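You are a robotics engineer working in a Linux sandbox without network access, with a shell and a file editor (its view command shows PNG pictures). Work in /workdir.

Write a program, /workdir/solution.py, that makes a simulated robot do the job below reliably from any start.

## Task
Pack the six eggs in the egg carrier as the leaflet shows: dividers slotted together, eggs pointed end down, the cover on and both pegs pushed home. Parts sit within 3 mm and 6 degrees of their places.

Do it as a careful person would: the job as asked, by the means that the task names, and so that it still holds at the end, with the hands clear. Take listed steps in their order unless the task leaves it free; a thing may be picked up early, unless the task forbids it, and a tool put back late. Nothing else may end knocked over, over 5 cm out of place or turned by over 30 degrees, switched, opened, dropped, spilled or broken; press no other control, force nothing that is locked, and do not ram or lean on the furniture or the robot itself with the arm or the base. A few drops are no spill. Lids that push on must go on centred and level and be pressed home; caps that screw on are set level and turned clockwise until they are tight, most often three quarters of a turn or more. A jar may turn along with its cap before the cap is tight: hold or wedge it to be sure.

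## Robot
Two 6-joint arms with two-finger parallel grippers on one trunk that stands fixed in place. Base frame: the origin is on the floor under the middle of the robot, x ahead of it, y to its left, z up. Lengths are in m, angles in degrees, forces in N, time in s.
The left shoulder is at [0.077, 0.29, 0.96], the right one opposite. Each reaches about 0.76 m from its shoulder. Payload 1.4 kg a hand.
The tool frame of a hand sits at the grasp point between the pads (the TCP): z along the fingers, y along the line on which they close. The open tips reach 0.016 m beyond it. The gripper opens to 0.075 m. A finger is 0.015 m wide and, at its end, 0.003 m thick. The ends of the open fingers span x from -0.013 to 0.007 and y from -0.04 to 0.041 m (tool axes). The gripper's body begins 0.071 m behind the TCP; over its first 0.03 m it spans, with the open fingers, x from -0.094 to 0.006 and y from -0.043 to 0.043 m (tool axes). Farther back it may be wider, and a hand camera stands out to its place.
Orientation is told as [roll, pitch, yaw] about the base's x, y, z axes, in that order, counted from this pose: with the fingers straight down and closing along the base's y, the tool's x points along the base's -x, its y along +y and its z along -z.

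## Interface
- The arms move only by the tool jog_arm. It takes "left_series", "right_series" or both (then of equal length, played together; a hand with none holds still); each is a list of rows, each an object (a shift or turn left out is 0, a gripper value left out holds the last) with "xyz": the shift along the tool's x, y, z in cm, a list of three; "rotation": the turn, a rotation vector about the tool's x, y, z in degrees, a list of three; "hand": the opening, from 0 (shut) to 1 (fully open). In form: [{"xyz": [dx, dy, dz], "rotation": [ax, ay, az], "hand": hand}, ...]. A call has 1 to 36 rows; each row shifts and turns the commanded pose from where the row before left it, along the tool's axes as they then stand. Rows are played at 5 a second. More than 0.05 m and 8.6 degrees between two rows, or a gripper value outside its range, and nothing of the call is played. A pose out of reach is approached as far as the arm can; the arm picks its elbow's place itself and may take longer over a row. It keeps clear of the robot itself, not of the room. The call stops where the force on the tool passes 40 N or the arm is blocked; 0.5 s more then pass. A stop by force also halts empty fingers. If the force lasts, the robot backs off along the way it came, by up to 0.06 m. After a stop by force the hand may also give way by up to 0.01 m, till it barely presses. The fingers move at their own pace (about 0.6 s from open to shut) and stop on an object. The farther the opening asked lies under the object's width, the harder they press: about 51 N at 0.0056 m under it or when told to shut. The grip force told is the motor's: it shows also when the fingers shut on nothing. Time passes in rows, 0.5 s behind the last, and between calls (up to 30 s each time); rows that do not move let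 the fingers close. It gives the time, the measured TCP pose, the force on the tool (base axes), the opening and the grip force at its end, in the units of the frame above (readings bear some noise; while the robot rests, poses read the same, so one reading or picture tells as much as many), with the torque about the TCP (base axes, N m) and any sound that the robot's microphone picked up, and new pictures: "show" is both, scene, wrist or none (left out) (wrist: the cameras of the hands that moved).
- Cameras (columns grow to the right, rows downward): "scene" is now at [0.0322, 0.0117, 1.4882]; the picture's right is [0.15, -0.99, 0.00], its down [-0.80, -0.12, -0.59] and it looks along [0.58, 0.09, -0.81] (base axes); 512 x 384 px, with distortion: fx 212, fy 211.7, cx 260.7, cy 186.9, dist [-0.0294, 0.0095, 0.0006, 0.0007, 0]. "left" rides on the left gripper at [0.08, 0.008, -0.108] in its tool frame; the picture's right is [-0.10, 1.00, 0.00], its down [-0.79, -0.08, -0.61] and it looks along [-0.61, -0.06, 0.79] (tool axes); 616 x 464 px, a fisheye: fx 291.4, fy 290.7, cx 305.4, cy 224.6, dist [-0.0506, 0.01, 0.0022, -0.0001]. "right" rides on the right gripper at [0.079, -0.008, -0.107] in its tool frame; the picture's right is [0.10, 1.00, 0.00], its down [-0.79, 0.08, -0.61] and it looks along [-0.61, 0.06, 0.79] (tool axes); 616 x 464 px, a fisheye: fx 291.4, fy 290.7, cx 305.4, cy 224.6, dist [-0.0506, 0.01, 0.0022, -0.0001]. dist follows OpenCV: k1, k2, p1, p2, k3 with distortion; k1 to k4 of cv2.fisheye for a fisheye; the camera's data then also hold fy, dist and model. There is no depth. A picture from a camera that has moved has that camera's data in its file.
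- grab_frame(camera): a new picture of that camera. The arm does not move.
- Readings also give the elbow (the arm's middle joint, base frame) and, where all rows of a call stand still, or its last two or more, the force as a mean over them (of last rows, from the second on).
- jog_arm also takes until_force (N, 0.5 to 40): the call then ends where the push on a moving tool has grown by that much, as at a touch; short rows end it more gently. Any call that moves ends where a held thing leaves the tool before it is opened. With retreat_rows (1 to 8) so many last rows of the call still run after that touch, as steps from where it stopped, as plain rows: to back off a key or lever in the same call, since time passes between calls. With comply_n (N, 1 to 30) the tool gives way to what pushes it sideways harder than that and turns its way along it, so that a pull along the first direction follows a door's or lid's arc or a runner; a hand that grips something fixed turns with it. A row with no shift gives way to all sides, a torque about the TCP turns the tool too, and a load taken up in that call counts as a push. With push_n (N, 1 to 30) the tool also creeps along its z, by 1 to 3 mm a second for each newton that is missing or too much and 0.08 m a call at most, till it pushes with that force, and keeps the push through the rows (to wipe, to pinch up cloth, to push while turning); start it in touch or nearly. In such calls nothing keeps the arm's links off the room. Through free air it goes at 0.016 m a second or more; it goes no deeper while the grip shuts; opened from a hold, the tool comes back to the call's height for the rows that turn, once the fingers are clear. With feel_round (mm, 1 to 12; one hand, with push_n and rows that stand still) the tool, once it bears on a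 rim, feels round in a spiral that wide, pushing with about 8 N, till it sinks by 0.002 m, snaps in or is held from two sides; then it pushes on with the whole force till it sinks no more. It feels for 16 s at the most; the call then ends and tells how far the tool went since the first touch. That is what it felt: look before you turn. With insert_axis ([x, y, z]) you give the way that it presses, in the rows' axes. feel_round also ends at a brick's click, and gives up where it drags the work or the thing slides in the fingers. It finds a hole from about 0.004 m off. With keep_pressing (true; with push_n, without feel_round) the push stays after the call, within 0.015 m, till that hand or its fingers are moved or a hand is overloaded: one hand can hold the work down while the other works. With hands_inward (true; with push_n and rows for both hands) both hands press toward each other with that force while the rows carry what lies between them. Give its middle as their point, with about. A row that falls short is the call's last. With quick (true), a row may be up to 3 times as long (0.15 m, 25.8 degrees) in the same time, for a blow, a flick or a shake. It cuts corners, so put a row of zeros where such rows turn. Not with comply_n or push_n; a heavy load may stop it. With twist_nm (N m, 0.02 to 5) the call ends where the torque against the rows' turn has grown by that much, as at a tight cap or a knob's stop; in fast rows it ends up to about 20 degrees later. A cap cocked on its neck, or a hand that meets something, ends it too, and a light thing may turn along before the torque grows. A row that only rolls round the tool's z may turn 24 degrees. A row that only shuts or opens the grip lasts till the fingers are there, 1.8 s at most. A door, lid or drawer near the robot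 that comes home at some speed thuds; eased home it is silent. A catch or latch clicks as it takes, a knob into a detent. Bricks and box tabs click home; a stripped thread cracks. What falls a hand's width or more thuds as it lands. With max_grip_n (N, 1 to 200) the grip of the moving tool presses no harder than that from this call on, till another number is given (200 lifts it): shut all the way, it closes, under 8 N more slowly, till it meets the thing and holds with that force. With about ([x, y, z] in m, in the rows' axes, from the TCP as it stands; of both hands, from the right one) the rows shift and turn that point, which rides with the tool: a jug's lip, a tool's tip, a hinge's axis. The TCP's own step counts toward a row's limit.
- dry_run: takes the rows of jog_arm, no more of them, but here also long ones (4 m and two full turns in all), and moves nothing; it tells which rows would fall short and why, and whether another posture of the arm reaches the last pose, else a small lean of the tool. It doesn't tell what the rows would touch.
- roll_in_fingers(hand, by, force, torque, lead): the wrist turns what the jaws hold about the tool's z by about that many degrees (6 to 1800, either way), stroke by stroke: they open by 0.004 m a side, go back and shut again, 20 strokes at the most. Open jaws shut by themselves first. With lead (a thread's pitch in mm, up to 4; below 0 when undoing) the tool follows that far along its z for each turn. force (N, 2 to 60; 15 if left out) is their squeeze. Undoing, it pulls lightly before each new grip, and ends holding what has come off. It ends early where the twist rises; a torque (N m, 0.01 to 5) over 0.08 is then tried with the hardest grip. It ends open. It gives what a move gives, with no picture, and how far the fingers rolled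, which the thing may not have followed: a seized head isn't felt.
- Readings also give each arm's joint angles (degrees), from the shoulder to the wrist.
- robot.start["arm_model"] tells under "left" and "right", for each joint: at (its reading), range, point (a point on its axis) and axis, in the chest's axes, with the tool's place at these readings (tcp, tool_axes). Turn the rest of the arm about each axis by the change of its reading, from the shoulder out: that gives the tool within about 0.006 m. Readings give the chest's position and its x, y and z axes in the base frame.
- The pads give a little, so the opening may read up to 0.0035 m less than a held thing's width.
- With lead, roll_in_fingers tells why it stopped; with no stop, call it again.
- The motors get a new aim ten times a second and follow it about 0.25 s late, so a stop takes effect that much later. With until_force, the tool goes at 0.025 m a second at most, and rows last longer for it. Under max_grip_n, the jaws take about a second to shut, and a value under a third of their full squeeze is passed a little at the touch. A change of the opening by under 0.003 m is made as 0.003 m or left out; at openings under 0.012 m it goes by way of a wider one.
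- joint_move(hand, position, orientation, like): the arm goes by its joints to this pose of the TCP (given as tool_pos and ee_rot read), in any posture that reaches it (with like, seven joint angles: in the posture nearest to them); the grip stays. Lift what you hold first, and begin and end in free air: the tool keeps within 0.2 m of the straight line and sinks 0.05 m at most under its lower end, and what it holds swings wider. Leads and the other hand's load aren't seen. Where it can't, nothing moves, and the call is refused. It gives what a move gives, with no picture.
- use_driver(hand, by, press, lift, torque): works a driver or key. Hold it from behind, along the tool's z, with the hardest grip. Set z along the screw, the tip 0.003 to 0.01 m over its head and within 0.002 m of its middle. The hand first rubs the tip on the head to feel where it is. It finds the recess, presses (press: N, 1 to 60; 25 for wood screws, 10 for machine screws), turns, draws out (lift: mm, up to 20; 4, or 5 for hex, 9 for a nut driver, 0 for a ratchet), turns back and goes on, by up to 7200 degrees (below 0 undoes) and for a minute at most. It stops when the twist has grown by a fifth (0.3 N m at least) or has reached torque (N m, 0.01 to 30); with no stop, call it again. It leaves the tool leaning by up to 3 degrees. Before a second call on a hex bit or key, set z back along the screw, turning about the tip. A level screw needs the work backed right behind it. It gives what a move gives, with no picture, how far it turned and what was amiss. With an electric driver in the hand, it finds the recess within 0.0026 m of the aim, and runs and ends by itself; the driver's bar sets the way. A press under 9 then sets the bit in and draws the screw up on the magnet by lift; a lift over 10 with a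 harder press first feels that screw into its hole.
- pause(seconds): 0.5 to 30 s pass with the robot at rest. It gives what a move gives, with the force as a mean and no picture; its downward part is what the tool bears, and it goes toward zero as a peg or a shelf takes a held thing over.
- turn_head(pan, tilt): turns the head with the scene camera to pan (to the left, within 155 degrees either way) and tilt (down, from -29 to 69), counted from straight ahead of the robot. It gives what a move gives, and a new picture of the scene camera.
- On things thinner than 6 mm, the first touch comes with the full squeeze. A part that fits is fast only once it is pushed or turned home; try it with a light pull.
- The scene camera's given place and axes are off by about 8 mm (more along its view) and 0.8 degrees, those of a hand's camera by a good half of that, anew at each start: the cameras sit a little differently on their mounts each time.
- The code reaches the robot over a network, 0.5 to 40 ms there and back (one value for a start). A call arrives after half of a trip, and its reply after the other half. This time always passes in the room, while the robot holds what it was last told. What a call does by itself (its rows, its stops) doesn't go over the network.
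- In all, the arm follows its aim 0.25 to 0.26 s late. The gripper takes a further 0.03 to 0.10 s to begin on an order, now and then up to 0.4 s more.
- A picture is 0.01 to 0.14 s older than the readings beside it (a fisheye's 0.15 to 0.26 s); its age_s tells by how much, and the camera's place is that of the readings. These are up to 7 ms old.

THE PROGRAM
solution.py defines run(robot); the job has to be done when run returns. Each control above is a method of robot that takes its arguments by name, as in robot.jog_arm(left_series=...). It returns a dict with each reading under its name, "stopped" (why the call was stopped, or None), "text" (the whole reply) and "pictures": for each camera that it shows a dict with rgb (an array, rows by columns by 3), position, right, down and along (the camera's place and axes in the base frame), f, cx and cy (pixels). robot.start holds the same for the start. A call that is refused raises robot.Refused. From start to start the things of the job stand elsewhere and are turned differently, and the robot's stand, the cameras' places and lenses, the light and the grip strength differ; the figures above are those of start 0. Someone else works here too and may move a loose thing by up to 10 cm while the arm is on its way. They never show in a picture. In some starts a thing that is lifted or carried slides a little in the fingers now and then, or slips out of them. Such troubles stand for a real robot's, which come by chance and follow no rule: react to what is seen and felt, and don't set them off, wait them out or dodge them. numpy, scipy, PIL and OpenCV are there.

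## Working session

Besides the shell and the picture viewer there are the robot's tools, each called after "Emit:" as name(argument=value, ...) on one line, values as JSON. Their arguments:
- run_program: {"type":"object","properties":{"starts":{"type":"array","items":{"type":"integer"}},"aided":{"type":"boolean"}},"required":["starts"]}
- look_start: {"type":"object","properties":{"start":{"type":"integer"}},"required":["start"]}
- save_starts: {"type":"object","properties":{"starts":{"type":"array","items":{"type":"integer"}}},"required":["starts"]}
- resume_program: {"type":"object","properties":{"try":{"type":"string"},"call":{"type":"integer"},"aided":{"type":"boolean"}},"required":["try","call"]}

Start 0 reads:
time_s: 0.0
left_tool_pos: [0.3019, 0.1405, 0.968]
left_ee_rot: [-0.3, 0.2, -0.1]
left_force: [-0.1, 0.2, -0.7]
left_ft_torque: [-0.02, 0.01, 0.01]
left_width: 0.0749
left_grip_force: 0.1
left_joint angles: [29.0, 12.1, 0.0, 93.9, 74.0, 89.7, 28.9]
left_elbow: [0.1258, 0.2631, 1.2179]
right_tool_pos: [0.293, -0.1603, 1.022]
right_ee_rot: [0.2, 0.1, -0.1]
right_force: [-0.3, -0.3, 0.1]
right_ft_torque: [0.0, 0.01, -0.02]
right_width: 0.0749
right_grip_force: 0.2
right_joint angles: [26.6, 9.1, 0.0, 85.2, 85.8, 89.8, 26.7]
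right_elbow: [0.115, -0.272, 1.2211]
chest position: [-0.0, -0.0001, 0.9599]
chest axes: [[1.0, -0.0002, 0.0], [0.0002, 1.0, 0.0], [0.0, 0.0, 1.0]]
head pan, tilt: [8.5, 54.2]
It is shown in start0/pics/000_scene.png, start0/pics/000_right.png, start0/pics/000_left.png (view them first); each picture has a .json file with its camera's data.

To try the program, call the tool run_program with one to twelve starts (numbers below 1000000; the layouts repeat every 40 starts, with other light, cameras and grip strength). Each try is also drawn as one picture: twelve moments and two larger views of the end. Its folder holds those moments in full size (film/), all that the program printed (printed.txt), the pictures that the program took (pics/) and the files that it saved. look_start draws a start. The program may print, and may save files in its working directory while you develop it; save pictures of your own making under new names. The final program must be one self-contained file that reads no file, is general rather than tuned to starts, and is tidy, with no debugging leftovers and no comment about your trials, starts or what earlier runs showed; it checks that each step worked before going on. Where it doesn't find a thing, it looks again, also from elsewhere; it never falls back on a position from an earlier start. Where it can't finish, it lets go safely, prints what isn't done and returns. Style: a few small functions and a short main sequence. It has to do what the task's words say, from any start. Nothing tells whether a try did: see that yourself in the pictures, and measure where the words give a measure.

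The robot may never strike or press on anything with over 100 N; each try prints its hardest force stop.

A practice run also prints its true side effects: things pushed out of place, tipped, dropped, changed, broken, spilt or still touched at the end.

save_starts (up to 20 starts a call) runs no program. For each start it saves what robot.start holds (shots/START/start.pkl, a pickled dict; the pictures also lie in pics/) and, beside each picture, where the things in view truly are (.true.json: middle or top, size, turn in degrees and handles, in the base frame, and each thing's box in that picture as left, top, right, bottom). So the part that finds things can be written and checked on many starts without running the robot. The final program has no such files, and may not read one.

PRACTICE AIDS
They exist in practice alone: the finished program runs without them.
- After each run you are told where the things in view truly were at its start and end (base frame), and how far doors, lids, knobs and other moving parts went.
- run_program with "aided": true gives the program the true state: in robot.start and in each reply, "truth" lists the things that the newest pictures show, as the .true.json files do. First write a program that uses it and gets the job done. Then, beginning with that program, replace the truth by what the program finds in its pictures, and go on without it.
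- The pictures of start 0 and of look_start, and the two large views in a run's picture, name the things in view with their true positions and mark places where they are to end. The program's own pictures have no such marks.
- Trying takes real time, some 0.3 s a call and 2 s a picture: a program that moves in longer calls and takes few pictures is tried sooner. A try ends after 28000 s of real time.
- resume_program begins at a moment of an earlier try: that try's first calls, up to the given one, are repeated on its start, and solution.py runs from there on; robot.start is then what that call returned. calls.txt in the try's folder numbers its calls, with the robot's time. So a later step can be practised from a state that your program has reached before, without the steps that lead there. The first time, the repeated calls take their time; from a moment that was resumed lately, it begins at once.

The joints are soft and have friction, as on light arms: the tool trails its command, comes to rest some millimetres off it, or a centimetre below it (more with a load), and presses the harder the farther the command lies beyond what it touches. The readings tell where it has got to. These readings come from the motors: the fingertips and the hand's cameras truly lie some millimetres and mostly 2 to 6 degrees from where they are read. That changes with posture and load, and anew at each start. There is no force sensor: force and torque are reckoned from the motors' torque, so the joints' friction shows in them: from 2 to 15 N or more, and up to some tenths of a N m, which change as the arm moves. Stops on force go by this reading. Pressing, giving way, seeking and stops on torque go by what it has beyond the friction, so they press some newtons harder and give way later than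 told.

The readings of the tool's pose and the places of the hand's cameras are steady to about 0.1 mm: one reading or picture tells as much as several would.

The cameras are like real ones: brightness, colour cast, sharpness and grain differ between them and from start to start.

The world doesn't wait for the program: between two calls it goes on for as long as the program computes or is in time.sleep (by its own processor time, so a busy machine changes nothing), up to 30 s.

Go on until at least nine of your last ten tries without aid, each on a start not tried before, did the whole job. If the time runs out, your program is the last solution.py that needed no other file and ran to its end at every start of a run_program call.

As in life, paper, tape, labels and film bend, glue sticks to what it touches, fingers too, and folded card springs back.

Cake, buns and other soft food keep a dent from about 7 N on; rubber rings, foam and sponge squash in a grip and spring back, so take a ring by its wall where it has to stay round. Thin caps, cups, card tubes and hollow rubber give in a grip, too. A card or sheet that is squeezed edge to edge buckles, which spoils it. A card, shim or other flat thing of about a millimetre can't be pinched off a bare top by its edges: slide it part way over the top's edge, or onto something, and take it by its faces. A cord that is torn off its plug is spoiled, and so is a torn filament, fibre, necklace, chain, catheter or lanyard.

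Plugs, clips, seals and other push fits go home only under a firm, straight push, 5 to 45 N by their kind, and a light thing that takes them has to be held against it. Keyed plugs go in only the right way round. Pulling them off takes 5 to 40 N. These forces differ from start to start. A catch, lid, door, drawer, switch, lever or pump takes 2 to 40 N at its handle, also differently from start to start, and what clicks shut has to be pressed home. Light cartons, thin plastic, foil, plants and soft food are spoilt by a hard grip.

```bash
cd /workdir; ls -laR . | head -50; cat start0/pics/*.json; nproc; free -g; python3 -V; python3 -c "import cv2, scipy, numpy; print(cv2.__version__, scipy.__version__, numpy.__version__)"
```

```text
.:
total 16
drwxr-xr-x  4 agent agent 4096 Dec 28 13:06 .
drwxr-xr-x 22 root  root  4096 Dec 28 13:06 ..
drwxr-xr-x  2 agent agent 4096 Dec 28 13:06 pics
drwxr-xr-x  3 agent agent 4096 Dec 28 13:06 start0

./pics:
total 8
drwxr-xr-x 2 agent agent 4096 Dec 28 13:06 .
drwxr-xr-x 4 agent agent 4096 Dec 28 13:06 ..

./start0:
total 12
drwxr-xr-x 3 agent agent 4096 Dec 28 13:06 .
drwxr-xr-x 4 agent agent 4096 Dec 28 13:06 ..
drwxr-xr-x 2 agent agent 4096 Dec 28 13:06 pics

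./start0/pics:
total 1104
drwxr-xr-x 2 agent agent   4096 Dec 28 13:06 .
drwxr-xr-x 3 agent agent   4096 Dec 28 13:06 ..
-rw-r--r-- 1 agent agent    275 Jan  1  1970 000_left.json
-rw-r--r-- 1 agent agent 378796 Jan  1  1970 000_left.png
-rw-r--r-- 1 agent agent    274 Jan  1  1970 000_right.json
-rw-r--r-- 1 agent agent 407440 Jan  1  1970 000_right.png
-rw-r--r-- 1 agent agent    275 Jan  1  1970 000_scene.json
-rw-r--r-- 1 agent agent 319225 Jan  1  1970 000_scene.png
{"position": [0.2219, 0.1494, 1.0761], "right": [0.0984, 0.9951, -0.0056], "down": [0.7892, -0.0746, 0.6095], "along": [0.6061, -0.0643, -0.7928], "f": 291.4, "cx": 305.4, "cy": 224.6, "fy": 290.7, "dist": [-0.0506, 0.01, 0.0022, -0.0001], "model": "fisheye", "age_s": 0.184}{"position": [0.2134, -0.1686, 1.1287], "right": [-0.0972, 0.9953, 0.0033], "down": [0.7891, 0.0751, 0.6096], "along": [0.6065, 0.0618, -0.7927], "f": 291.4, "cx": 305.4, "cy": 224.6, "fy": 290.7, "dist": [-0.0506, 0.01, 0.0022, -0.0001], "model": "fisheye", "age_s": 0.188}{"position": [0.0322, 0.0117, 1.4882], "right": [0.1474, -0.9891, 0.0], "down": [-0.802, -0.1195, -0.5852], "along": [0.5789, 0.0863, -0.8109], "f": 212.0, "cx": 260.7, "cy": 186.9, "fy": 211.7, "dist": [-0.0294, 0.0095, 0.0006, 0.0007, 0], "model": "radial", "age_s": 0.043}2
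               total        used        free      shared  buff/cache   available
Mem:               3           0           3           0           0           3
Swap:              0           0           0
Python 3.13.15
4.12.0 1.16.1 2.3.5
```

View /workdir/start0/pics/000_scene.png

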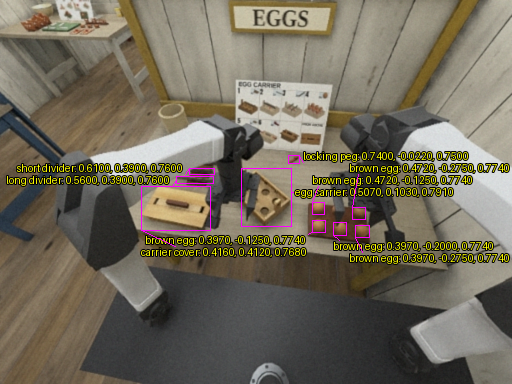

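View /workdir/start0/pics/000_right.png

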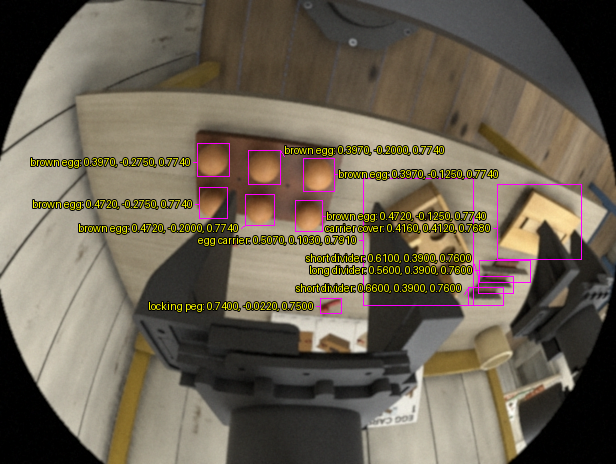

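View /workdir/start0/pics/000_left.png

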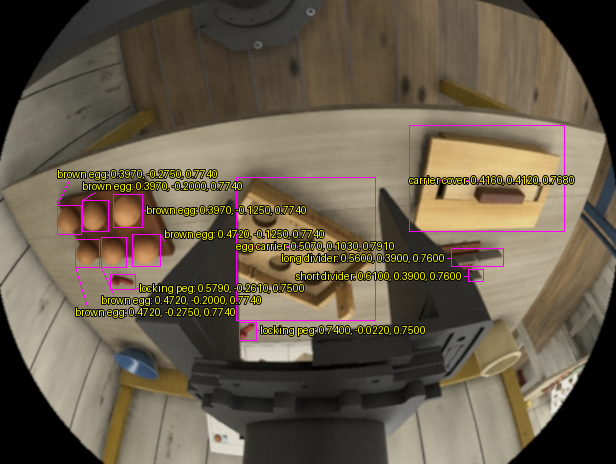

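Emit:
save_starts(starts=[0,1,2,3,4,5,6,7,8,9,10,11,12,13,14,15,16,17,18,19])

```text
shots/0: start.pkl, pics/000_scene.true.json, pics/000_right.true.json, pics/000_left.true.json
shots/1: start.pkl, pics/000_scene.true.json, pics/000_right.true.json, pics/000_left.true.json
shots/2: start.pkl, pics/000_scene.true.json, pics/000_right.true.json, pics/000_left.true.json
shots/3: start.pkl, pics/000_scene.true.json, pics/000_right.true.json, pics/000_left.true.json
shots/4: start.pkl, pics/000_scene.true.json, pics/000_right.true.json, pics/000_left.true.json
shots/5: start.pkl, pics/000_scene.true.json, pics/000_right.true.json, pics/000_left.true.json
shots/6: start.pkl, pics/000_scene.true.json, pics/000_right.true.json, pics/000_left.true.json
shots/7: start.pkl, pics/000_scene.true.json, pics/000_right.true.json, pics/000_left.true.json
shots/8: start.pkl, pics/000_scene.true.json, pics/000_right.true.json, pics/000_left.true.json
shots/9: start.pkl, pics/000_scene.true.json, pics/000_right.true.json, pics/000_left.true.json
shots/10: start.pkl, pics/000_scene.true.json, pics/000_right.true.json, pics/000_left.true.json
shots/11: start.pkl, pics/000_scene.true.json, pics/000_right.true.json, pics/000_left.true.json
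shots/12: start.pkl, pics/000_scene.true.json, pics/000_right.true.json, pics/000_left.true.json
shots/13: start.pkl, pics/000_scene.true.json, pics/000_right.true.json, pics/000_left.true.json
shots/14: start.pkl, pics/000_scene.true.json, pics/000_right.true.json, pics/000_left.true.json
shots/15: start.pkl, pics/000_scene.true.json, pics/000_right.true.json, pics/000_left.true.json
shots/16: start.pkl, pics/000_scene.true.json, pics/000_right.true.json, pics/000_left.true.json
shots/17: start.pkl, pics/000_scene.true.json, pics/000_right.true.json, pics/000_left.true.json
shots/18: start.pkl, pics/000_scene.true.json, pics/000_right.true.json, pics/000_left.true.json
shots/19: start.pkl, pics/000_scene.true.json, pics/000_right.true.json, pics/000_left.true.json
```

Emit:
look_start(start=1)

```text
time_s: 0.0
left_tool_pos: [0.3218, 0.2287, 0.9993]
left_ee_rot: [-0.3, 0.0, 0.0]
left_force: [-0.2, -0.3, 0.3]
left_ft_torque: [-0.03, 0.02, -0.01]
left_width: 0.0749
left_grip_force: 0.1
left_joint angles: [13.0, 9.2, 0.0, 90.3, 80.5, 89.7, 13.0]
left_elbow: [0.1209, 0.286, 1.2211]
right_tool_pos: [0.3118, -0.1166, 0.967]
right_ee_rot: [0.1, 0.3, 0.2]
right_force: [-0.2, -0.6, 0.3]
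right_ft_torque: [-0.05, 0.01, -0.05]
right_width: 0.0749
right_grip_force: 0.1
right_joint angles: [31.7, 17.0, 0.0, 88.0, 75.2, 89.7, 31.5]
right_elbow: [0.1421, -0.249, 1.213]
chest position: [-0.0001, 0.0002, 0.9602]
chest axes: [[1.0, -0.0002, 0.0], [0.0002, 1.0, 0.0], [0.0, 0.0, 1.0]]
head pan, tilt: [5.7, 57.3]
pictures: runs/002_start1/pics/000_scene.png, runs/002_start1/pics/000_right.png, runs/002_start1/pics/000_left.png
```

```bash
cd /workdir; cat shots/0/pics/000_scene.true.json; echo; ls shots/0/pics; python3 -c "
import pickle
d=pickle.load(open('shots/0/start.pkl','rb'))
for k,v in d.items():
    if k=='pictures':
        for c,p in v.items(): print(c,{a:(b.shape if hasattr(b,'shape') else b) for a,b in p.items()})
    else: print(k,repr(v))
"
```

```text
{"time_s": 0.0, "things": [{"name": "egg carrier", "centre": [0.507, 0.103, 0.791], "size": [0.206, 0.14, 0.102], "yaw": 50.0, "tilt": 0, "foot_top_z": [0.74, 0.842], "box": [241, 168, 291, 226]}, {"name": "long divider", "centre": [0.56, 0.39, 0.76], "size": [0.184, 0.003, 0.024], "yaw": -90.0, "tilt": 0, "foot_top_z": [0.748, 0.771], "box": [176, 176, 213, 183]}, {"name": "short divider", "centre": [0.61, 0.39, 0.76], "size": [0.122, 0.003, 0.024], "yaw": -90.0, "tilt": 0, "foot_top_z": [0.748, 0.771], "box": [189, 168, 214, 174]}, {"name": "short divider", "centre": [0.66, 0.39, 0.76], "size": [0.122, 0.003, 0.024], "yaw": -90.0, "tilt": 0, "foot_top_z": [0.748, 0.771]}, {"name": "brown egg", "centre": [0.397, -0.125, 0.774], "size": [0.043, 0.043, 0.056], "yaw": -90.0, "tilt": 0, "foot_top_z": [0.746, 0.802], "box": [312, 220, 325, 232]}, {"name": "brown egg", "centre": [0.472, -0.125, 0.774], "size": [0.043, 0.043, 0.056], "yaw": -90.0, "tilt": 0, "foot_top_z": [0.746, 0.802], "box": [312, 202, 324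, 214]}, {"name": "brown egg", "centre": [0.397, -0.2, 0.774], "size": [0.043, 0.043, 0.056], "yaw": -90.0, "tilt": 0, "foot_top_z": [0.746, 0.802], "box": [333, 222, 346, 235]}, {"name": "brown egg", "centre": [0.472, -0.2, 0.774], "size": [0.043, 0.043, 0.056], "yaw": -90.0, "tilt": 0, "foot_top_z": [0.746, 0.802]}, {"name": "brown egg", "centre": [0.397, -0.275, 0.774], "size": [0.043, 0.043, 0.056], "yaw": -90.0, "tilt": 0, "foot_top_z": [0.746, 0.802], "box": [355, 225, 369, 237]}, {"name": "brown egg", "centre": [0.472, -0.275, 0.774], "size": [0.043, 0.043, 0.056], "yaw": -90.0, "tilt": 0, "foot_top_z": [0.746, 0.802], "box": [352, 207, 365, 219]}, {"name": "carrier cover", "centre": [0.416, 0.412, 0.768], "size": [0.252, 0.14, 0.056], "yaw": -94.0, "tilt": 0, "foot_top_z": [0.74, 0.796], "box": [141, 186, 210, 230]}, {"name": "locking peg", "centre": [0.74, -0.022, 0.75], "size": [0.05, 0.014, 0.02], "yaw": -47.0, "tilt": 0, "foot_top_z": [0.74, 0.76], "box": [288, 155, 299, 163]}, {"name": "locking peg", "centre": [0.579, -0.261, 0.75], "size": [0.05, 0.014, 0.02], "yaw": -110.0, "tilt": 0, "foot_top_z": [0.74, 0.76]}]}
000_left.json
000_left.png
000_left.true.json
000_right.json
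000_right.png
000_right.true.json
000_scene.json
000_scene.png
000_scene.true.json
stopped None
text 'time_s: 0.0\nleft_tool_pos: [0.3019, 0.1405, 0.968]\nleft_ee_rot: [-0.3, 0.2, -0.1]\nleft_force: [-0.1, 0.2, -0.7]\nleft_ft_torque: [-0.02, 0.01, 0.01]\nleft_width: 0.0749\nleft_grip_force: 0.1\nleft_joint angles: [29.0, 12.1, 0.0, 93.9, 74.0, 89.7, 28.9]\nleft_elbow: [0.1258, 0.2631, 1.2179]\nright_tool_pos: [0.293, -0.1603, 1.022]\nright_ee_rot: [0.2, 0.1, -0.1]\nright_force: [-0.3, -0.3, 0.1]\nright_ft_torque: [0.0, 0.01, -0.02]\nright_width: 0.0749\nright_grip_force: 0.2\nright_joint angles: [26.6, 9.1, 0.0, 85.2, 85.8, 89.8, 26.7]\nright_elbow: [0.115, -0.272, 1.2211]\nchest position: [-0.0, -0.0001, 0.9599]\nchest axes: [[1.0, -0.0002, 0.0], [0.0002, 1.0, 0.0], [0.0, 0.0, 1.0]]\nhead pan, tilt: [8.5, 54.2]'
time_s 0.0
left_tool_pos [0.3019, 0.1405, 0.968]
left_ee_rot [-0.3, 0.2, -0.1]
left_force [-0.1, 0.2, -0.7]
left_ft_torque [-0.02, 0.01, 0.01]
left_width 0.0749
left_grip_force 0.1
left_joint angles [29.0, 12.1, 0.0, 93.9, 74.0, 89.7, 28.9]
left_elbow [0.1258, 0.2631, 1.2179]
right_tool_pos [0.293, -0.1603, 1.022]
right_ee_rot [0.2, 0.1, -0.1]
right_force [-0.3, -0.3, 0.1]
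right_ft_torque [0.0, 0.01, -0.02]
right_width 0.0749
right_grip_force 0.2
right_joint angles [26.6, 9.1, 0.0, 85.2, 85.8, 89.8, 26.7]
right_elbow [0.115, -0.272, 1.2211]
chest position [-0.0, -0.0001, 0.9599]
chest axes [[1.0, -0.0002, 0.0], [0.0002, 1.0, 0.0], [0.0, 0.0, 1.0]]
head pan, tilt [8.5, 54.2]
scene {'position': (3,), 'right': (3,), 'down': (3,), 'along': (3,), 'f': 212.0, 'cx': 260.7, 'cy': 186.9, 'fy': 211.7, 'dist': (5,), 'model': 'radial', 'age_s': 0.043, 'rgb': (384, 512, 3)}
right {'position': (3,), 'right': (3,), 'down': (3,), 'along': (3,), 'f': 291.4, 'cx': 305.4, 'cy': 224.6, 'fy': 290.7, 'dist': (4,), 'model': 'fisheye', 'age_s': 0.188, 'rgb': (464, 616, 3)}
left {'position': (3,), 'right': (3,), 'down': (3,), 'along': (3,), 'f': 291.4, 'cx': 305.4, 'cy': 224.6, 'fy': 290.7, 'dist': (4,), 'model': 'fisheye', 'age_s': 0.184, 'rgb': (464, 616, 3)}
arm_model {'left': {'at': [28.96, 12.11, 0.0, 93.92, 73.98, 89.66, 28.87], 'range': [[-148.0, 173.0], [-88.0, 118.0], [0.0, 0.0], [2.0, 175.0], [-88.0, 88.0], [2.0, 178.0], [-118.0, 118.0]], 'point': [[0.06, 0.3, -0.0409], [0.0775, 0.2903, 0.0], [0.0775, 0.2903, 0.0], [0.126, 0.2635, 0.2581], [0.3465, 0.1414, 0.2481], [0.381, 0.1223, 0.1741], [0.3464, 0.1413, 0.1388]], 'axis': [[0.0, 0.0, -1.0], [0.4842, 0.875, 0.0], [0.0, 0.0, 0.0], [0.4842, 0.875, 0.0], [0.4842, 0.875, 0.0], [0.875, -0.4842, -0.0002], [0.0031, 0.0051, 1.0]], 'slides': [False, False, False, False, False, False, False], 'tcp': [0.302, 0.1407, 0.0079], 'tool_axes': [[-1.0, 0.0016, 0.0031], [0.0016, 1.0, -0.0051], [-0.0031, -0.0051, -1.0]]}, 'right': {'at': [26.62, 9.09, 0.0, 85.2, 85.77, 89.79, 26.7], 'range': [[-148.0, 173.0], [-88.0, 118.0], [0.0, 0.0], [2.0, 175.0], [-88.0, 88.0], [2.0, 178.0], [-118.0, 118.0]], 'point': [[0.06, -0.3, -0.0409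], [0.0779, -0.291, 0.0], [0.0779, -0.291, 0.0], [0.1151, -0.2723, 0.2607], [0.3376, -0.1608, 0.3022], [0.3728, -0.1432, 0.2282], [0.3374, -0.1608, 0.1929]], 'axis': [[0.0, 0.0, 1.0], [-0.4481, 0.894, 0.0], [0.0, 0.0, 0.0], [-0.4481, 0.894, 0.0], [-0.4481, 0.894, 0.0], [-0.894, -0.4481, 0.0009], [-0.0025, 0.0028, -1.0]], 'slides': [False, False, False, False, False, False, False], 'tcp': [0.2931, -0.1604, 0.062], 'tool_axes': [[-1.0, 0.0013, 0.0025], [0.0014, 1.0, 0.0028], [-0.0025, 0.0028, -1.0]]}}
```

Emit:
save_starts(starts=[20,21,22,23,24,25,26,27,28,29,30,31,32,33,34,35,36,37,38,39])

```text
shots/20: start.pkl, pics/000_scene.true.json, pics/000_right.true.json, pics/000_left.true.json
shots/21: start.pkl, pics/000_scene.true.json, pics/000_right.true.json, pics/000_left.true.json
shots/22: start.pkl, pics/000_scene.true.json, pics/000_right.true.json, pics/000_left.true.json
shots/23: start.pkl, pics/000_scene.true.json, pics/000_right.true.json, pics/000_left.true.json
shots/24: start.pkl, pics/000_scene.true.json, pics/000_right.true.json, pics/000_left.true.json
shots/25: start.pkl, pics/000_scene.true.json, pics/000_right.true.json, pics/000_left.true.json
shots/26: start.pkl, pics/000_scene.true.json, pics/000_right.true.json, pics/000_left.true.json
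shots/27: start.pkl, pics/000_scene.true.json, pics/000_right.true.json, pics/000_left.true.json
shots/28: start.pkl, pics/000_scene.true.json, pics/000_right.true.json, pics/000_left.true.json
shots/29: start.pkl, pics/000_scene.true.json, pics/000_right.true.json, pics/000_left.true.json
shots/30: start.pkl, pics/000_scene.true.json, pics/000_right.true.json, pics/000_left.true.json
shots/31: start.pkl, pics/000_scene.true.json, pics/000_right.true.json, pics/000_left.true.json
shots/32: start.pkl, pics/000_scene.true.json, pics/000_right.true.json, pics/000_left.true.json
shots/33: start.pkl, pics/000_scene.true.json, pics/000_right.true.json, pics/000_left.true.json
shots/34: start.pkl, pics/000_scene.true.json, pics/000_right.true.json, pics/000_left.true.json
shots/35: start.pkl, pics/000_scene.true.json, pics/000_right.true.json, pics/000_left.true.json
shots/36: start.pkl, pics/000_scene.true.json, pics/000_right.true.json, pics/000_left.true.json
shots/37: start.pkl, pics/000_scene.true.json, pics/000_right.true.json, pics/000_left.true.json
shots/38: start.pkl, pics/000_scene.true.json, pics/000_right.true.json, pics/000_left.true.json
shots/39: start.pkl, pics/000_scene.true.json, pics/000_right.true.json, pics/000_left.true.json
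```

View /workdir/runs/002_start1/pics/000_scene.png

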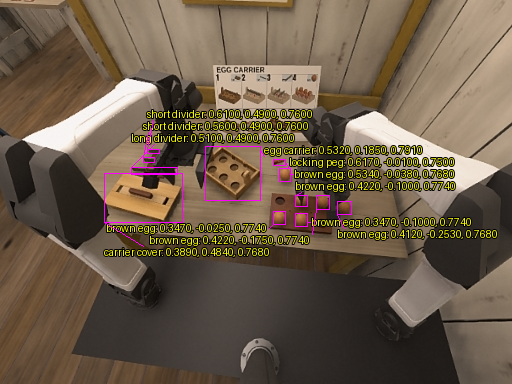

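```bash
cd /workdir; cat > tab.py <<'E'
import json,glob
for s in range(40):
    th={}
    for c in ['scene','left','right']:
        for t in json.load(open(f'shots/{s}/pics/000_{c}.true.json'))['things']:
            th[(t['name'],tuple(t['centre']))]=t
    print('---',s)
    by={}
    for (n,c),t in th.items():
        by.setdefault(n,[]).append(t)
    for n,l in by.items():
        print('  ',n, ' | '.join('%.3f %.3f %.3f y%d t%d'%(*t['centre'],t['yaw'],t['tilt']) for t in l), set(tuple(t['size']) for t in l), set(k for t in l for k in t)-{'name','centre','size','yaw','tilt','foot_top_z','box'} or '')
E
python3 tab.py | head -150
```

```text
--- 0
   egg carrier 0.507 0.103 0.791 y50 t0 {(0.206, 0.14, 0.102)} 
   long divider 0.560 0.390 0.760 y-90 t0 {(0.184, 0.003, 0.024)} 
   short divider 0.610 0.390 0.760 y-90 t0 | 0.660 0.390 0.760 y-90 t0 {(0.122, 0.003, 0.024)} 
   brown egg 0.397 -0.125 0.774 y-90 t0 | 0.472 -0.125 0.774 y-90 t0 | 0.397 -0.200 0.774 y-90 t0 | 0.472 -0.200 0.774 y-90 t0 | 0.397 -0.275 0.774 y-90 t0 | 0.472 -0.275 0.774 y-90 t0 {(0.043, 0.043, 0.056)} 
   carrier cover 0.416 0.412 0.768 y-94 t0 {(0.252, 0.14, 0.056)} 
   locking peg 0.740 -0.022 0.750 y-47 t0 | 0.579 -0.261 0.750 y-110 t0 {(0.05, 0.014, 0.02)} 
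--- 1
   egg carrier 0.532 0.185 0.791 y-123 t0 {(0.206, 0.14, 0.102)} 
   long divider 0.510 0.490 0.760 y-90 t0 {(0.184, 0.003, 0.024)} 
   short divider 0.560 0.490 0.760 y-90 t0 | 0.610 0.490 0.760 y-90 t0 {(0.122, 0.003, 0.024)} 
   brown egg 0.347 -0.025 0.774 y-90 t0 | 0.534 -0.038 0.768 y23 t0 | 0.347 -0.100 0.774 y-90 t0 | 0.422 -0.100 0.774 y-90 t0 | 0.412 -0.253 0.768 y-151 t0 | 0.422 -0.175 0.774 y-90 t0 {(0.043, 0.043, 0.056)} 
   carrier cover 0.389 0.484 0.768 y80 t0 {(0.252, 0.14, 0.056)} 
   locking peg 0.617 -0.010 0.750 y119 t0 | 0.517 -0.190 0.750 y-58 t0 {(0.05, 0.014, 0.02)} 
--- 2
   egg carrier 0.479 0.166 0.791 y-172 t0 {(0.206, 0.14, 0.102)} 
   long divider 0.460 0.440 0.760 y-90 t0 {(0.184, 0.003, 0.024)} 
   short divider 0.510 0.440 0.760 y-90 t0 | 0.560 0.440 0.760 y-90 t0 {(0.122, 0.003, 0.024)} 
   brown egg 0.297 -0.075 0.774 y-90 t0 | 0.517 0.012 0.768 y145 t0 | 0.297 -0.150 0.774 y-90 t0 | 0.372 -0.150 0.774 y-90 t0 | 0.297 -0.225 0.774 y-90 t0 | 0.372 -0.225 0.774 y-90 t0 {(0.043, 0.043, 0.056)} 
   carrier cover 0.319 0.429 0.768 y-111 t0 {(0.252, 0.14, 0.056)} 
   locking peg 0.496 -0.078 0.750 y77 t0 | 0.475 -0.248 0.750 y-75 t0 {(0.05, 0.014, 0.02)} 
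   leaflet 0.742 0.047 0.873 y-98 t0 {(0.42, 0.193, 0.265)} 
--- 3
   egg carrier 0.399 -0.029 0.791 y-21 t0 {(0.206, 0.14, 0.102)} 
   long divider 0.460 0.290 0.760 y-90 t0 {(0.184, 0.003, 0.024)} 
   short divider 0.510 0.290 0.760 y-90 t0 | 0.560 0.290 0.760 y-90 t0 {(0.122, 0.003, 0.024)} 
   brown egg 0.297 -0.225 0.774 y-90 t0 | 0.372 -0.225 0.774 y-90 t0 | 0.297 -0.300 0.774 y-90 t0 | 0.372 -0.300 0.774 y-90 t0 | 0.297 -0.375 0.774 y-90 t0 | 0.372 -0.375 0.774 y-90 t0 {(0.043, 0.043, 0.056)} 
   carrier cover 0.315 0.404 0.768 y-104 t0 {(0.252, 0.14, 0.056)} 
   locking peg 0.587 -0.150 0.750 y50 t0 | 0.448 -0.393 0.750 y-95 t0 {(0.05, 0.014, 0.02)} 
--- 4
   egg carrier 0.553 0.156 0.791 y-52 t0 {(0.206, 0.14, 0.102)} 
   long divider 0.560 0.440 0.760 y-90 t0 {(0.184, 0.003, 0.024)} 
   short divider 0.610 0.440 0.760 y-90 t0 | 0.660 0.440 0.760 y-90 t0 {(0.122, 0.003, 0.024)} 
   brown egg 0.397 -0.075 0.774 y-90 t0 | 0.472 -0.075 0.774 y-90 t0 | 0.397 -0.150 0.774 y-90 t0 | 0.472 -0.150 0.774 y-90 t0 | 0.397 -0.225 0.774 y-90 t0 | 0.472 -0.225 0.774 y-90 t0 {(0.043, 0.043, 0.056)} 
   carrier cover 0.411 0.432 0.768 y85 t0 {(0.252, 0.14, 0.056)} 
   locking peg 0.653 -0.041 0.750 y-86 t0 | 0.614 -0.177 0.750 y-70 t0 {(0.05, 0.014, 0.02)} 
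--- 5
   egg carrier 0.494 0.030 0.791 y169 t0 {(0.206, 0.14, 0.102)} 
   long divider 0.560 0.340 0.760 y-90 t0 {(0.184, 0.003, 0.024)} 
   short divider 0.610 0.340 0.760 y-90 t0 | 0.660 0.340 0.760 y-90 t0 {(0.122, 0.003, 0.024)} 
   brown egg 0.397 -0.175 0.774 y-90 t0 | 0.472 -0.175 0.774 y-90 t0 | 0.397 -0.250 0.774 y-90 t0 | 0.472 -0.250 0.774 y-90 t0 | 0.560 -0.407 0.768 y106 t0 | 0.472 -0.325 0.774 y-90 t0 {(0.043, 0.043, 0.056)} 
   carrier cover 0.443 0.294 0.768 y-93 t0 {(0.252, 0.14, 0.056)} 
   locking peg 0.543 -0.101 0.750 y73 t0 | 0.588 -0.234 0.750 y-88 t0 {(0.05, 0.014, 0.02)} 
--- 6
   egg carrier 0.554 0.059 0.791 y-145 t0 {(0.206, 0.14, 0.102)} 
   long divider 0.560 0.390 0.760 y-90 t0 {(0.184, 0.003, 0.024)} 
   short divider 0.610 0.390 0.760 y-90 t0 | 0.660 0.390 0.760 y-90 t0 {(0.122, 0.003, 0.024)} 
   brown egg 0.397 -0.125 0.774 y-90 t0 | 0.472 -0.125 0.774 y-90 t0 | 0.397 -0.200 0.774 y-90 t0 | 0.472 -0.200 0.774 y-90 t0 | 0.397 -0.275 0.774 y-90 t0 | 0.472 -0.275 0.774 y-90 t0 {(0.043, 0.043, 0.056)} 
   carrier cover 0.437 0.427 0.768 y-100 t0 {(0.252, 0.14, 0.056)} 
   locking peg 0.563 -0.133 0.750 y-105 t0 | 0.564 -0.266 0.750 y135 t0 {(0.05, 0.014, 0.02)} 
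--- 7
   egg carrier 0.493 0.088 0.791 y74 t0 {(0.206, 0.14, 0.102)} 
   long divider 0.510 0.390 0.760 y-90 t0 {(0.184, 0.003, 0.024)} 
   short divider 0.560 0.390 0.760 y-90 t0 | 0.610 0.390 0.760 y-90 t0 {(0.122, 0.003, 0.024)} 
   brown egg 0.347 -0.125 0.774 y-90 t0 | 0.505 -0.108 0.768 y114 t0 | 0.347 -0.200 0.774 y-90 t0 | 0.422 -0.200 0.774 y-90 t0 | 0.347 -0.275 0.774 y-90 t0 | 0.422 -0.275 0.774 y-90 t0 {(0.043, 0.043, 0.056)} 
   carrier cover 0.387 0.463 0.768 y75 t0 {(0.252, 0.14, 0.056)} 
   locking peg 0.661 -0.087 0.750 y21 t0 | 0.627 -0.205 0.750 y-90 t0 {(0.05, 0.014, 0.02)} 
--- 8
   egg carrier 0.466 0.039 0.791 y-162 t0 {(0.206, 0.14, 0.102)} 
   long divider 0.460 0.390 0.760 y-90 t0 {(0.184, 0.003, 0.024)} 
   short divider 0.510 0.390 0.760 y-90 t0 | 0.560 0.390 0.760 y-90 t0 {(0.122, 0.003, 0.024)} 
   brown egg 0.297 -0.125 0.774 y-90 t0 | 0.372 -0.125 0.774 y-90 t0 | 0.297 -0.200 0.774 y-90 t0 | 0.372 -0.200 0.774 y-90 t0 | 0.297 -0.275 0.774 y-90 t0 | 0.372 -0.275 0.774 y-90 t0 {(0.043, 0.043, 0.056)} 
   carrier cover 0.337 0.331 0.768 y-100 t0 {(0.252, 0.14, 0.056)} 
   locking peg 0.460 -0.134 0.750 y49 t0 | 0.538 -0.256 0.750 y-124 t0 {(0.05, 0.014, 0.02)} 
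--- 9
   egg carrier 0.463 0.078 0.791 y52 t0 {(0.206, 0.14, 0.102)} 
   long divider 0.510 0.340 0.760 y-90 t0 {(0.184, 0.003, 0.024)} 
   short divider 0.560 0.340 0.760 y-90 t0 | 0.610 0.340 0.760 y-90 t0 {(0.122, 0.003, 0.024)} 
   brown egg 0.347 -0.175 0.774 y-90 t0 | 0.422 -0.175 0.774 y-90 t0 | 0.347 -0.250 0.774 y-90 t0 | 0.422 -0.250 0.774 y-90 t0 | 0.347 -0.325 0.774 y-90 t0 | 0.422 -0.325 0.774 y-90 t0 {(0.043, 0.043, 0.056)} 
   carrier cover 0.372 0.383 0.768 y78 t0 {(0.252, 0.14, 0.056)} 
   locking peg 0.539 -0.238 0.750 y-120 t0 | 0.561 -0.342 0.750 y150 t0 {(0.05, 0.014, 0.02)} 
--- 10
   egg carrier 0.525 0.041 0.791 y130 t0 {(0.206, 0.14, 0.102)} 
   long divider 0.510 0.340 0.760 y-90 t0 {(0.184, 0.003, 0.024)} 
   short divider 0.560 0.340 0.760 y-90 t0 | 0.610 0.340 0.760 y-90 t0 {(0.122, 0.003, 0.024)} 
   brown egg 0.347 -0.175 0.774 y-90 t0 | 0.422 -0.175 0.774 y-90 t0 | 0.347 -0.250 0.774 y-90 t0 | 0.422 -0.250 0.774 y-90 t0 | 0.347 -0.325 0.774 y-90 t0 | 0.422 -0.325 0.774 y-90 t0 {(0.043, 0.043, 0.056)} 
   carrier cover 0.367 0.352 0.768 y77 t0 {(0.252, 0.14, 0.056)} 
   locking peg 0.520 -0.166 0.750 y-39 t0 | 0.611 -0.208 0.750 y-103 t0 {(0.05, 0.014, 0.02)} 
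--- 11
   egg carrier 0.541 0.118 0.791 y73 t0 {(0.206, 0.14, 0.102)} 
   long divider 0.560 0.440 0.760 y-90 t0 {(0.184, 0.003, 0.024)} 
   short divider 0.610 0.440 0.760 y-90 t0 | 0.660 0.440 0.760 y-90 t0 {(0.122, 0.003, 0.024)} 
   brown egg 0.397 -0.075 0.774 y-90 t0 | 0.591 -0.109 0.768 y1 t0 | 0.397 -0.150 0.774 y-90 t0 | 0.472 -0.150 0.774 y-90 t0 | 0.397 -0.225 0.774 y-90 t0 | 0.472 -0.225 0.774 y-90 t0 {(0.043, 0.043, 0.056)} 
   carrier cover 0.408 0.390 0.768 y-86 t0 {(0.252, 0.14, 0.056)} 
   locking peg 0.543 -0.198 0.750 y92 t0 | 0.727 -0.278 0.750 y137 t0 {(0.05, 0.014, 0.02)} 
--- 12
   egg carrier 0.447 0.162 0.791 y-108 t0 {(0.206, 0.14, 0.102)} 
   long divider 0.510 0.440 0.760 y-90 t0 {(0.184, 0.003, 0.024)} 
   short divider 0.560 0.440 0.760 y-90 t0 | 0.610 0.440 0.760 y-90 t0 {(0.122, 0.003, 0.024)} 
   brown egg 0.347 -0.075 0.774 y-90 t0 | 0.422 -0.075 0.774 y-90 t0 | 0.347 -0.150 0.774 y-90 t0 | 0.422 -0.150 0.774 y-90 t0 | 0.348 -0.285 0.768 y-148 t0 | 0.422 -0.225 0.774 y-90 t0 {(0.043, 0.043, 0.056)} 
   carrier cover 0.381 0.451 0.768 y-93 t0 {(0.252, 0.14, 0.056)} 
   locking peg 0.573 -0.029 0.750 y160 t0 | 0.571 -0.134 0.750 y102 t0 {(0.05, 0.014, 0.02)} 
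--- 13
   egg carrier 0.554 0.133 0.791 y44 t0 {(0.206, 0.14, 0.102)} 
   long divider 0.560 0.440 0.760 y-90 t0 {(0.184, 0.003, 0.024)} 
   short divider 0.610 0.440 0.760 y-90 t0 | 0.660 0.440 0.760 y-90 t0 {(0.122, 0.003, 0.024)} 
   brown egg 0.397 -0.075 0.774 y-90 t0 | 0.472 -0.075 0.774 y-90 t0 | 0.397 -0.150 0.774 y-90 t0 | 0.472 -0.150 0.774 y-90 t0 | 0.397 -0.225 0.774 y-90 t0 | 0.472 -0.225 0.774 y-90 t0 {(0.043, 0.043, 0.056)} 
   carrier cover 0.407 0.443 0.768 y-87 t0 {(0.252, 0.14, 0.056)} 
   locking peg 0.658 -0.028 0.750 y-156 t0 | 0.593 -0.188 0.750 y-84 t0 {(0.05, 0.014, 0.02)} 
--- 14
   egg carrier 0.404 0.103 0.791 y177 t0 {(0.206, 0.14, 0.102)} 
   long divider 0.410 0.440 0.760 y-90 t0 {(0.184, 0.003, 0.024)} 
   short divider 0.460 0.440 0.760 y-90 t0 | 0.510 0.440 0.760 y-90 t0 {(0.122, 0.003, 0.024)} 
   brown egg 0.247 -0.075 0.774 y-90 t0 | 0.322 -0.075 0.774 y-90 t0 | 0.247 -0.150 0.774 y-90 t0 | 0.322 -0.150 0.774 y-90 t0 | 0.247 -0.225 0.774 y-90 t0 | 0.322 -0.225 0.774 y-90 t0 {(0.043, 0.043, 0.056)} 
   carrier cover 0.289 0.506 0.768 y-101 t0 {(0.252, 0.14, 0.056)} 
   locking peg 0.434 -0.120 0.750 y68 t0 | 0.442 -0.296 0.750 y-154 t0 {(0.05, 0.014, 0.02)} 
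--- 15
   egg carrier 0.401 0.015 0.791 y-76 t0 {(0.206, 0.14, 0.102)} 
   long divider 0.460 0.290 0.760 y-90 t0 {(0.184, 0.003, 0.024)} 
   short divider 0.510 0.290 0.760 y-90 t0 | 0.560 0.290 0.760 y-90 t0 {(0.122, 0.003, 0.024)} 
   brown egg 0.297 -0.225 0.774 y-90 t0 | 0.372 -0.225 0.774 y-90 t0 | 0.297 -0.300 0.774 y-90 t0 | 0.372 -0.300 0.774 y-90 t0 | 0.281 -0.511 0.768 y173 t0 | 0.372 -0.375 0.774 y-90 t0 {(0.043, 0.043, 0.056)} 
   carrier cover 0.346 0.381 0.768 y98 t0 {(0.252, 0.14, 0.056)} 
   locking peg 0.561 -0.219 0.750 y-128 t0 | 0.558 -0.322 0.750 y-145 t0 {(0.05, 0.014, 0.02)} 
--- 16
   egg carrier 0.485 0.181 0.791 y35 t0 {(0.206, 0.14, 0.102)} 
   long divider 0.460 0.490 0.760 y-90 t0 {(0.184, 0.003, 0.024)} 
   short divider 0.510 0.490 0.760 y-90 t0 | 0.560 0.490 0.760 y-90 t0 {(0.122, 0.003, 0.024)} 
   brown egg 0.297 -0.025 0.774 y-90 t0 | 0.372 -0.025 0.774 y-90 t0 | 0.297 -0.100 0.774 y-90 t0 | 0.372 -0.100 0.774 y-90 t0 | 0.297 -0.175 0.774 y-90 t0 | 0.372 -0.175 0.774 y-90 t0 {(0.043, 0.043, 0.056)} 
   carrier cover 0.328 0.497 0.768 y100 t0 {(0.252, 0.14, 0.056)} 
   locking peg 0.472 -0.008 0.750 y-97 t0 | 0.546 -0.077 0.750 y-72 t0 {(0.05, 0.014, 0.02)} 
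--- 17
   egg carrier 0.455 -0.003 0.791 y-118 t0 {(0.206, 0.14, 0.102)} 
   long divider 0.460 0.290 0.760 y-90 t0 {(0.184, 0.003, 0.024)} 
   short divider 0.510 0.290 0.760 y-90 t0 | 0.560 0.290 0.760 y-90 t0 {(0.122, 0.003, 0.024)} 
   brown egg 0.297 -0.225 0.774 y-90 t0 | 0.372 -0.225 0.774 y-90 t0 | 0.297 -0.300 0.774 y-90 t0 | 0.372 -0.300 0.774 y-90 t0 | 0.297 -0.375 0.774 y-90 t0 | 0.372 -0.375 0.774 y-90 t0 {(0.043, 0.043, 0.056)} 
   carrier cover 0.322 0.315 0.768 y98 t0 {(0.252, 0.14, 0.056)} 
   locking peg 0.522 -0.245 0.750 y-117 t0 | 0.530 -0.327 0.750 y-161 t0 {(0.05, 0.014, 0.02)} 
--- 18
   egg carrier 0.487 0.130 0.791 y5 t0 {(0.206, 0.14, 0.102)} 
   long divider 0.460 0.440 0.760 y-90 t0 {(0.184, 0.003, 0.024)} 
   short divider 0.510 0.440 0.760 y-90 t0 | 0.560 0.440 0.760 y-90 t0 {(0.122, 0.003, 0.024)} 
   brown egg 0.298 -0.075 0.774 y-90 t0 | 0.451 -0.029 0.768 y-9 t0 | 0.298 -0.150 0.774 y-90 t0 | 0.373 -0.150 0.774 y-90 t0 | 0.297 -0.225 0.774 y-90 t0 | 0.372 -0.225 0.774 y-90 t0 {(0.043, 0.043, 0.056)} 
   carrier cover 0.336 0.414 0.768 y-79 t0 {(0.252, 0.14, 0.056)} 
   locking peg 0.526 -0.134 0.750 y37 t0 | 0.452 -0.225 0.750 y-109 t0 {(0.05, 0.014, 0.02)} 
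--- 19
   egg carrier 0.363 0.173 0.791 y31 t0 {(0.206, 0.14, 0.102)} 
   long divider 0.410 0.490 0.760 y-90 t0 {(0.184, 0.003, 0.024)} 
   short divider 0.460 0.490 0.760 y-90 t0 | 0.510 0.490 0.760 y-90 t0 {(0.122, 0.003, 0.024)} 
   brown egg 0.247 -0.025 0.774 y-90 t0 | 0.322 -0.025 0.774 y-90 t0 | 0.247 -0.100 0.774 y-90 t0 | 0.322 -0.100 0.774 y-90 t0 | 0.247 -0.175 0.774 y-90 t0 | 0.322 -0.175 0.774 y-90 t0 {(0.043, 0.043, 0.056)} 
   carrier cover 0.269 0.472 0.768 y-86 t0 {(0.252, 0.14, 0.056)} 
   locking peg 0.439 0.004 0.750 y105 t0 | 0.438 -0.067 0.750 y-118 t0 {(0.05, 0.014, 0.02)} 
   leaflet 0.663 0.022 0.873 y-74 t0 {(0.42, 0.193, 0.265)} 
--- 20
   egg carrier 0.570 0.043 0.791 y-164 t0 {(0.206, 0.14, 0.102)} 
   long divider 0.560 0.340 0.760 y-90 t0 {(0.184, 0.003, 0.024)} 
   short divider 0.610 0.340 0.760 y-90 t0 | 0.660 0.340 0.760 y-90 t0 {(0.122, 0.003, 0.024)} 
   brown egg 0.397 -0.175 0.774 y-90 t0 | 0.472 -0.175 0.774 y-90 t0 | 0.397 -0.250 0.774 y-90 t0 | 0.472 -0.250 0.774 y-90 t0 | 0.397 -0.325 0.774 y-90 t0 | 0.472 -0.325 0.774 y-90 t0 {(0.043, 0.043, 0.056)} 
   carrier cover 0.408 0.288 0.768 y-90 t0 {(0.252, 0.14, 0.056)} 
   locking peg 0.702 -0.106 0.750 y158 t0 | 0.554 -0.212 0.750 y-70 t0 {(0.05, 0.014, 0.02)} 
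--- 21
```

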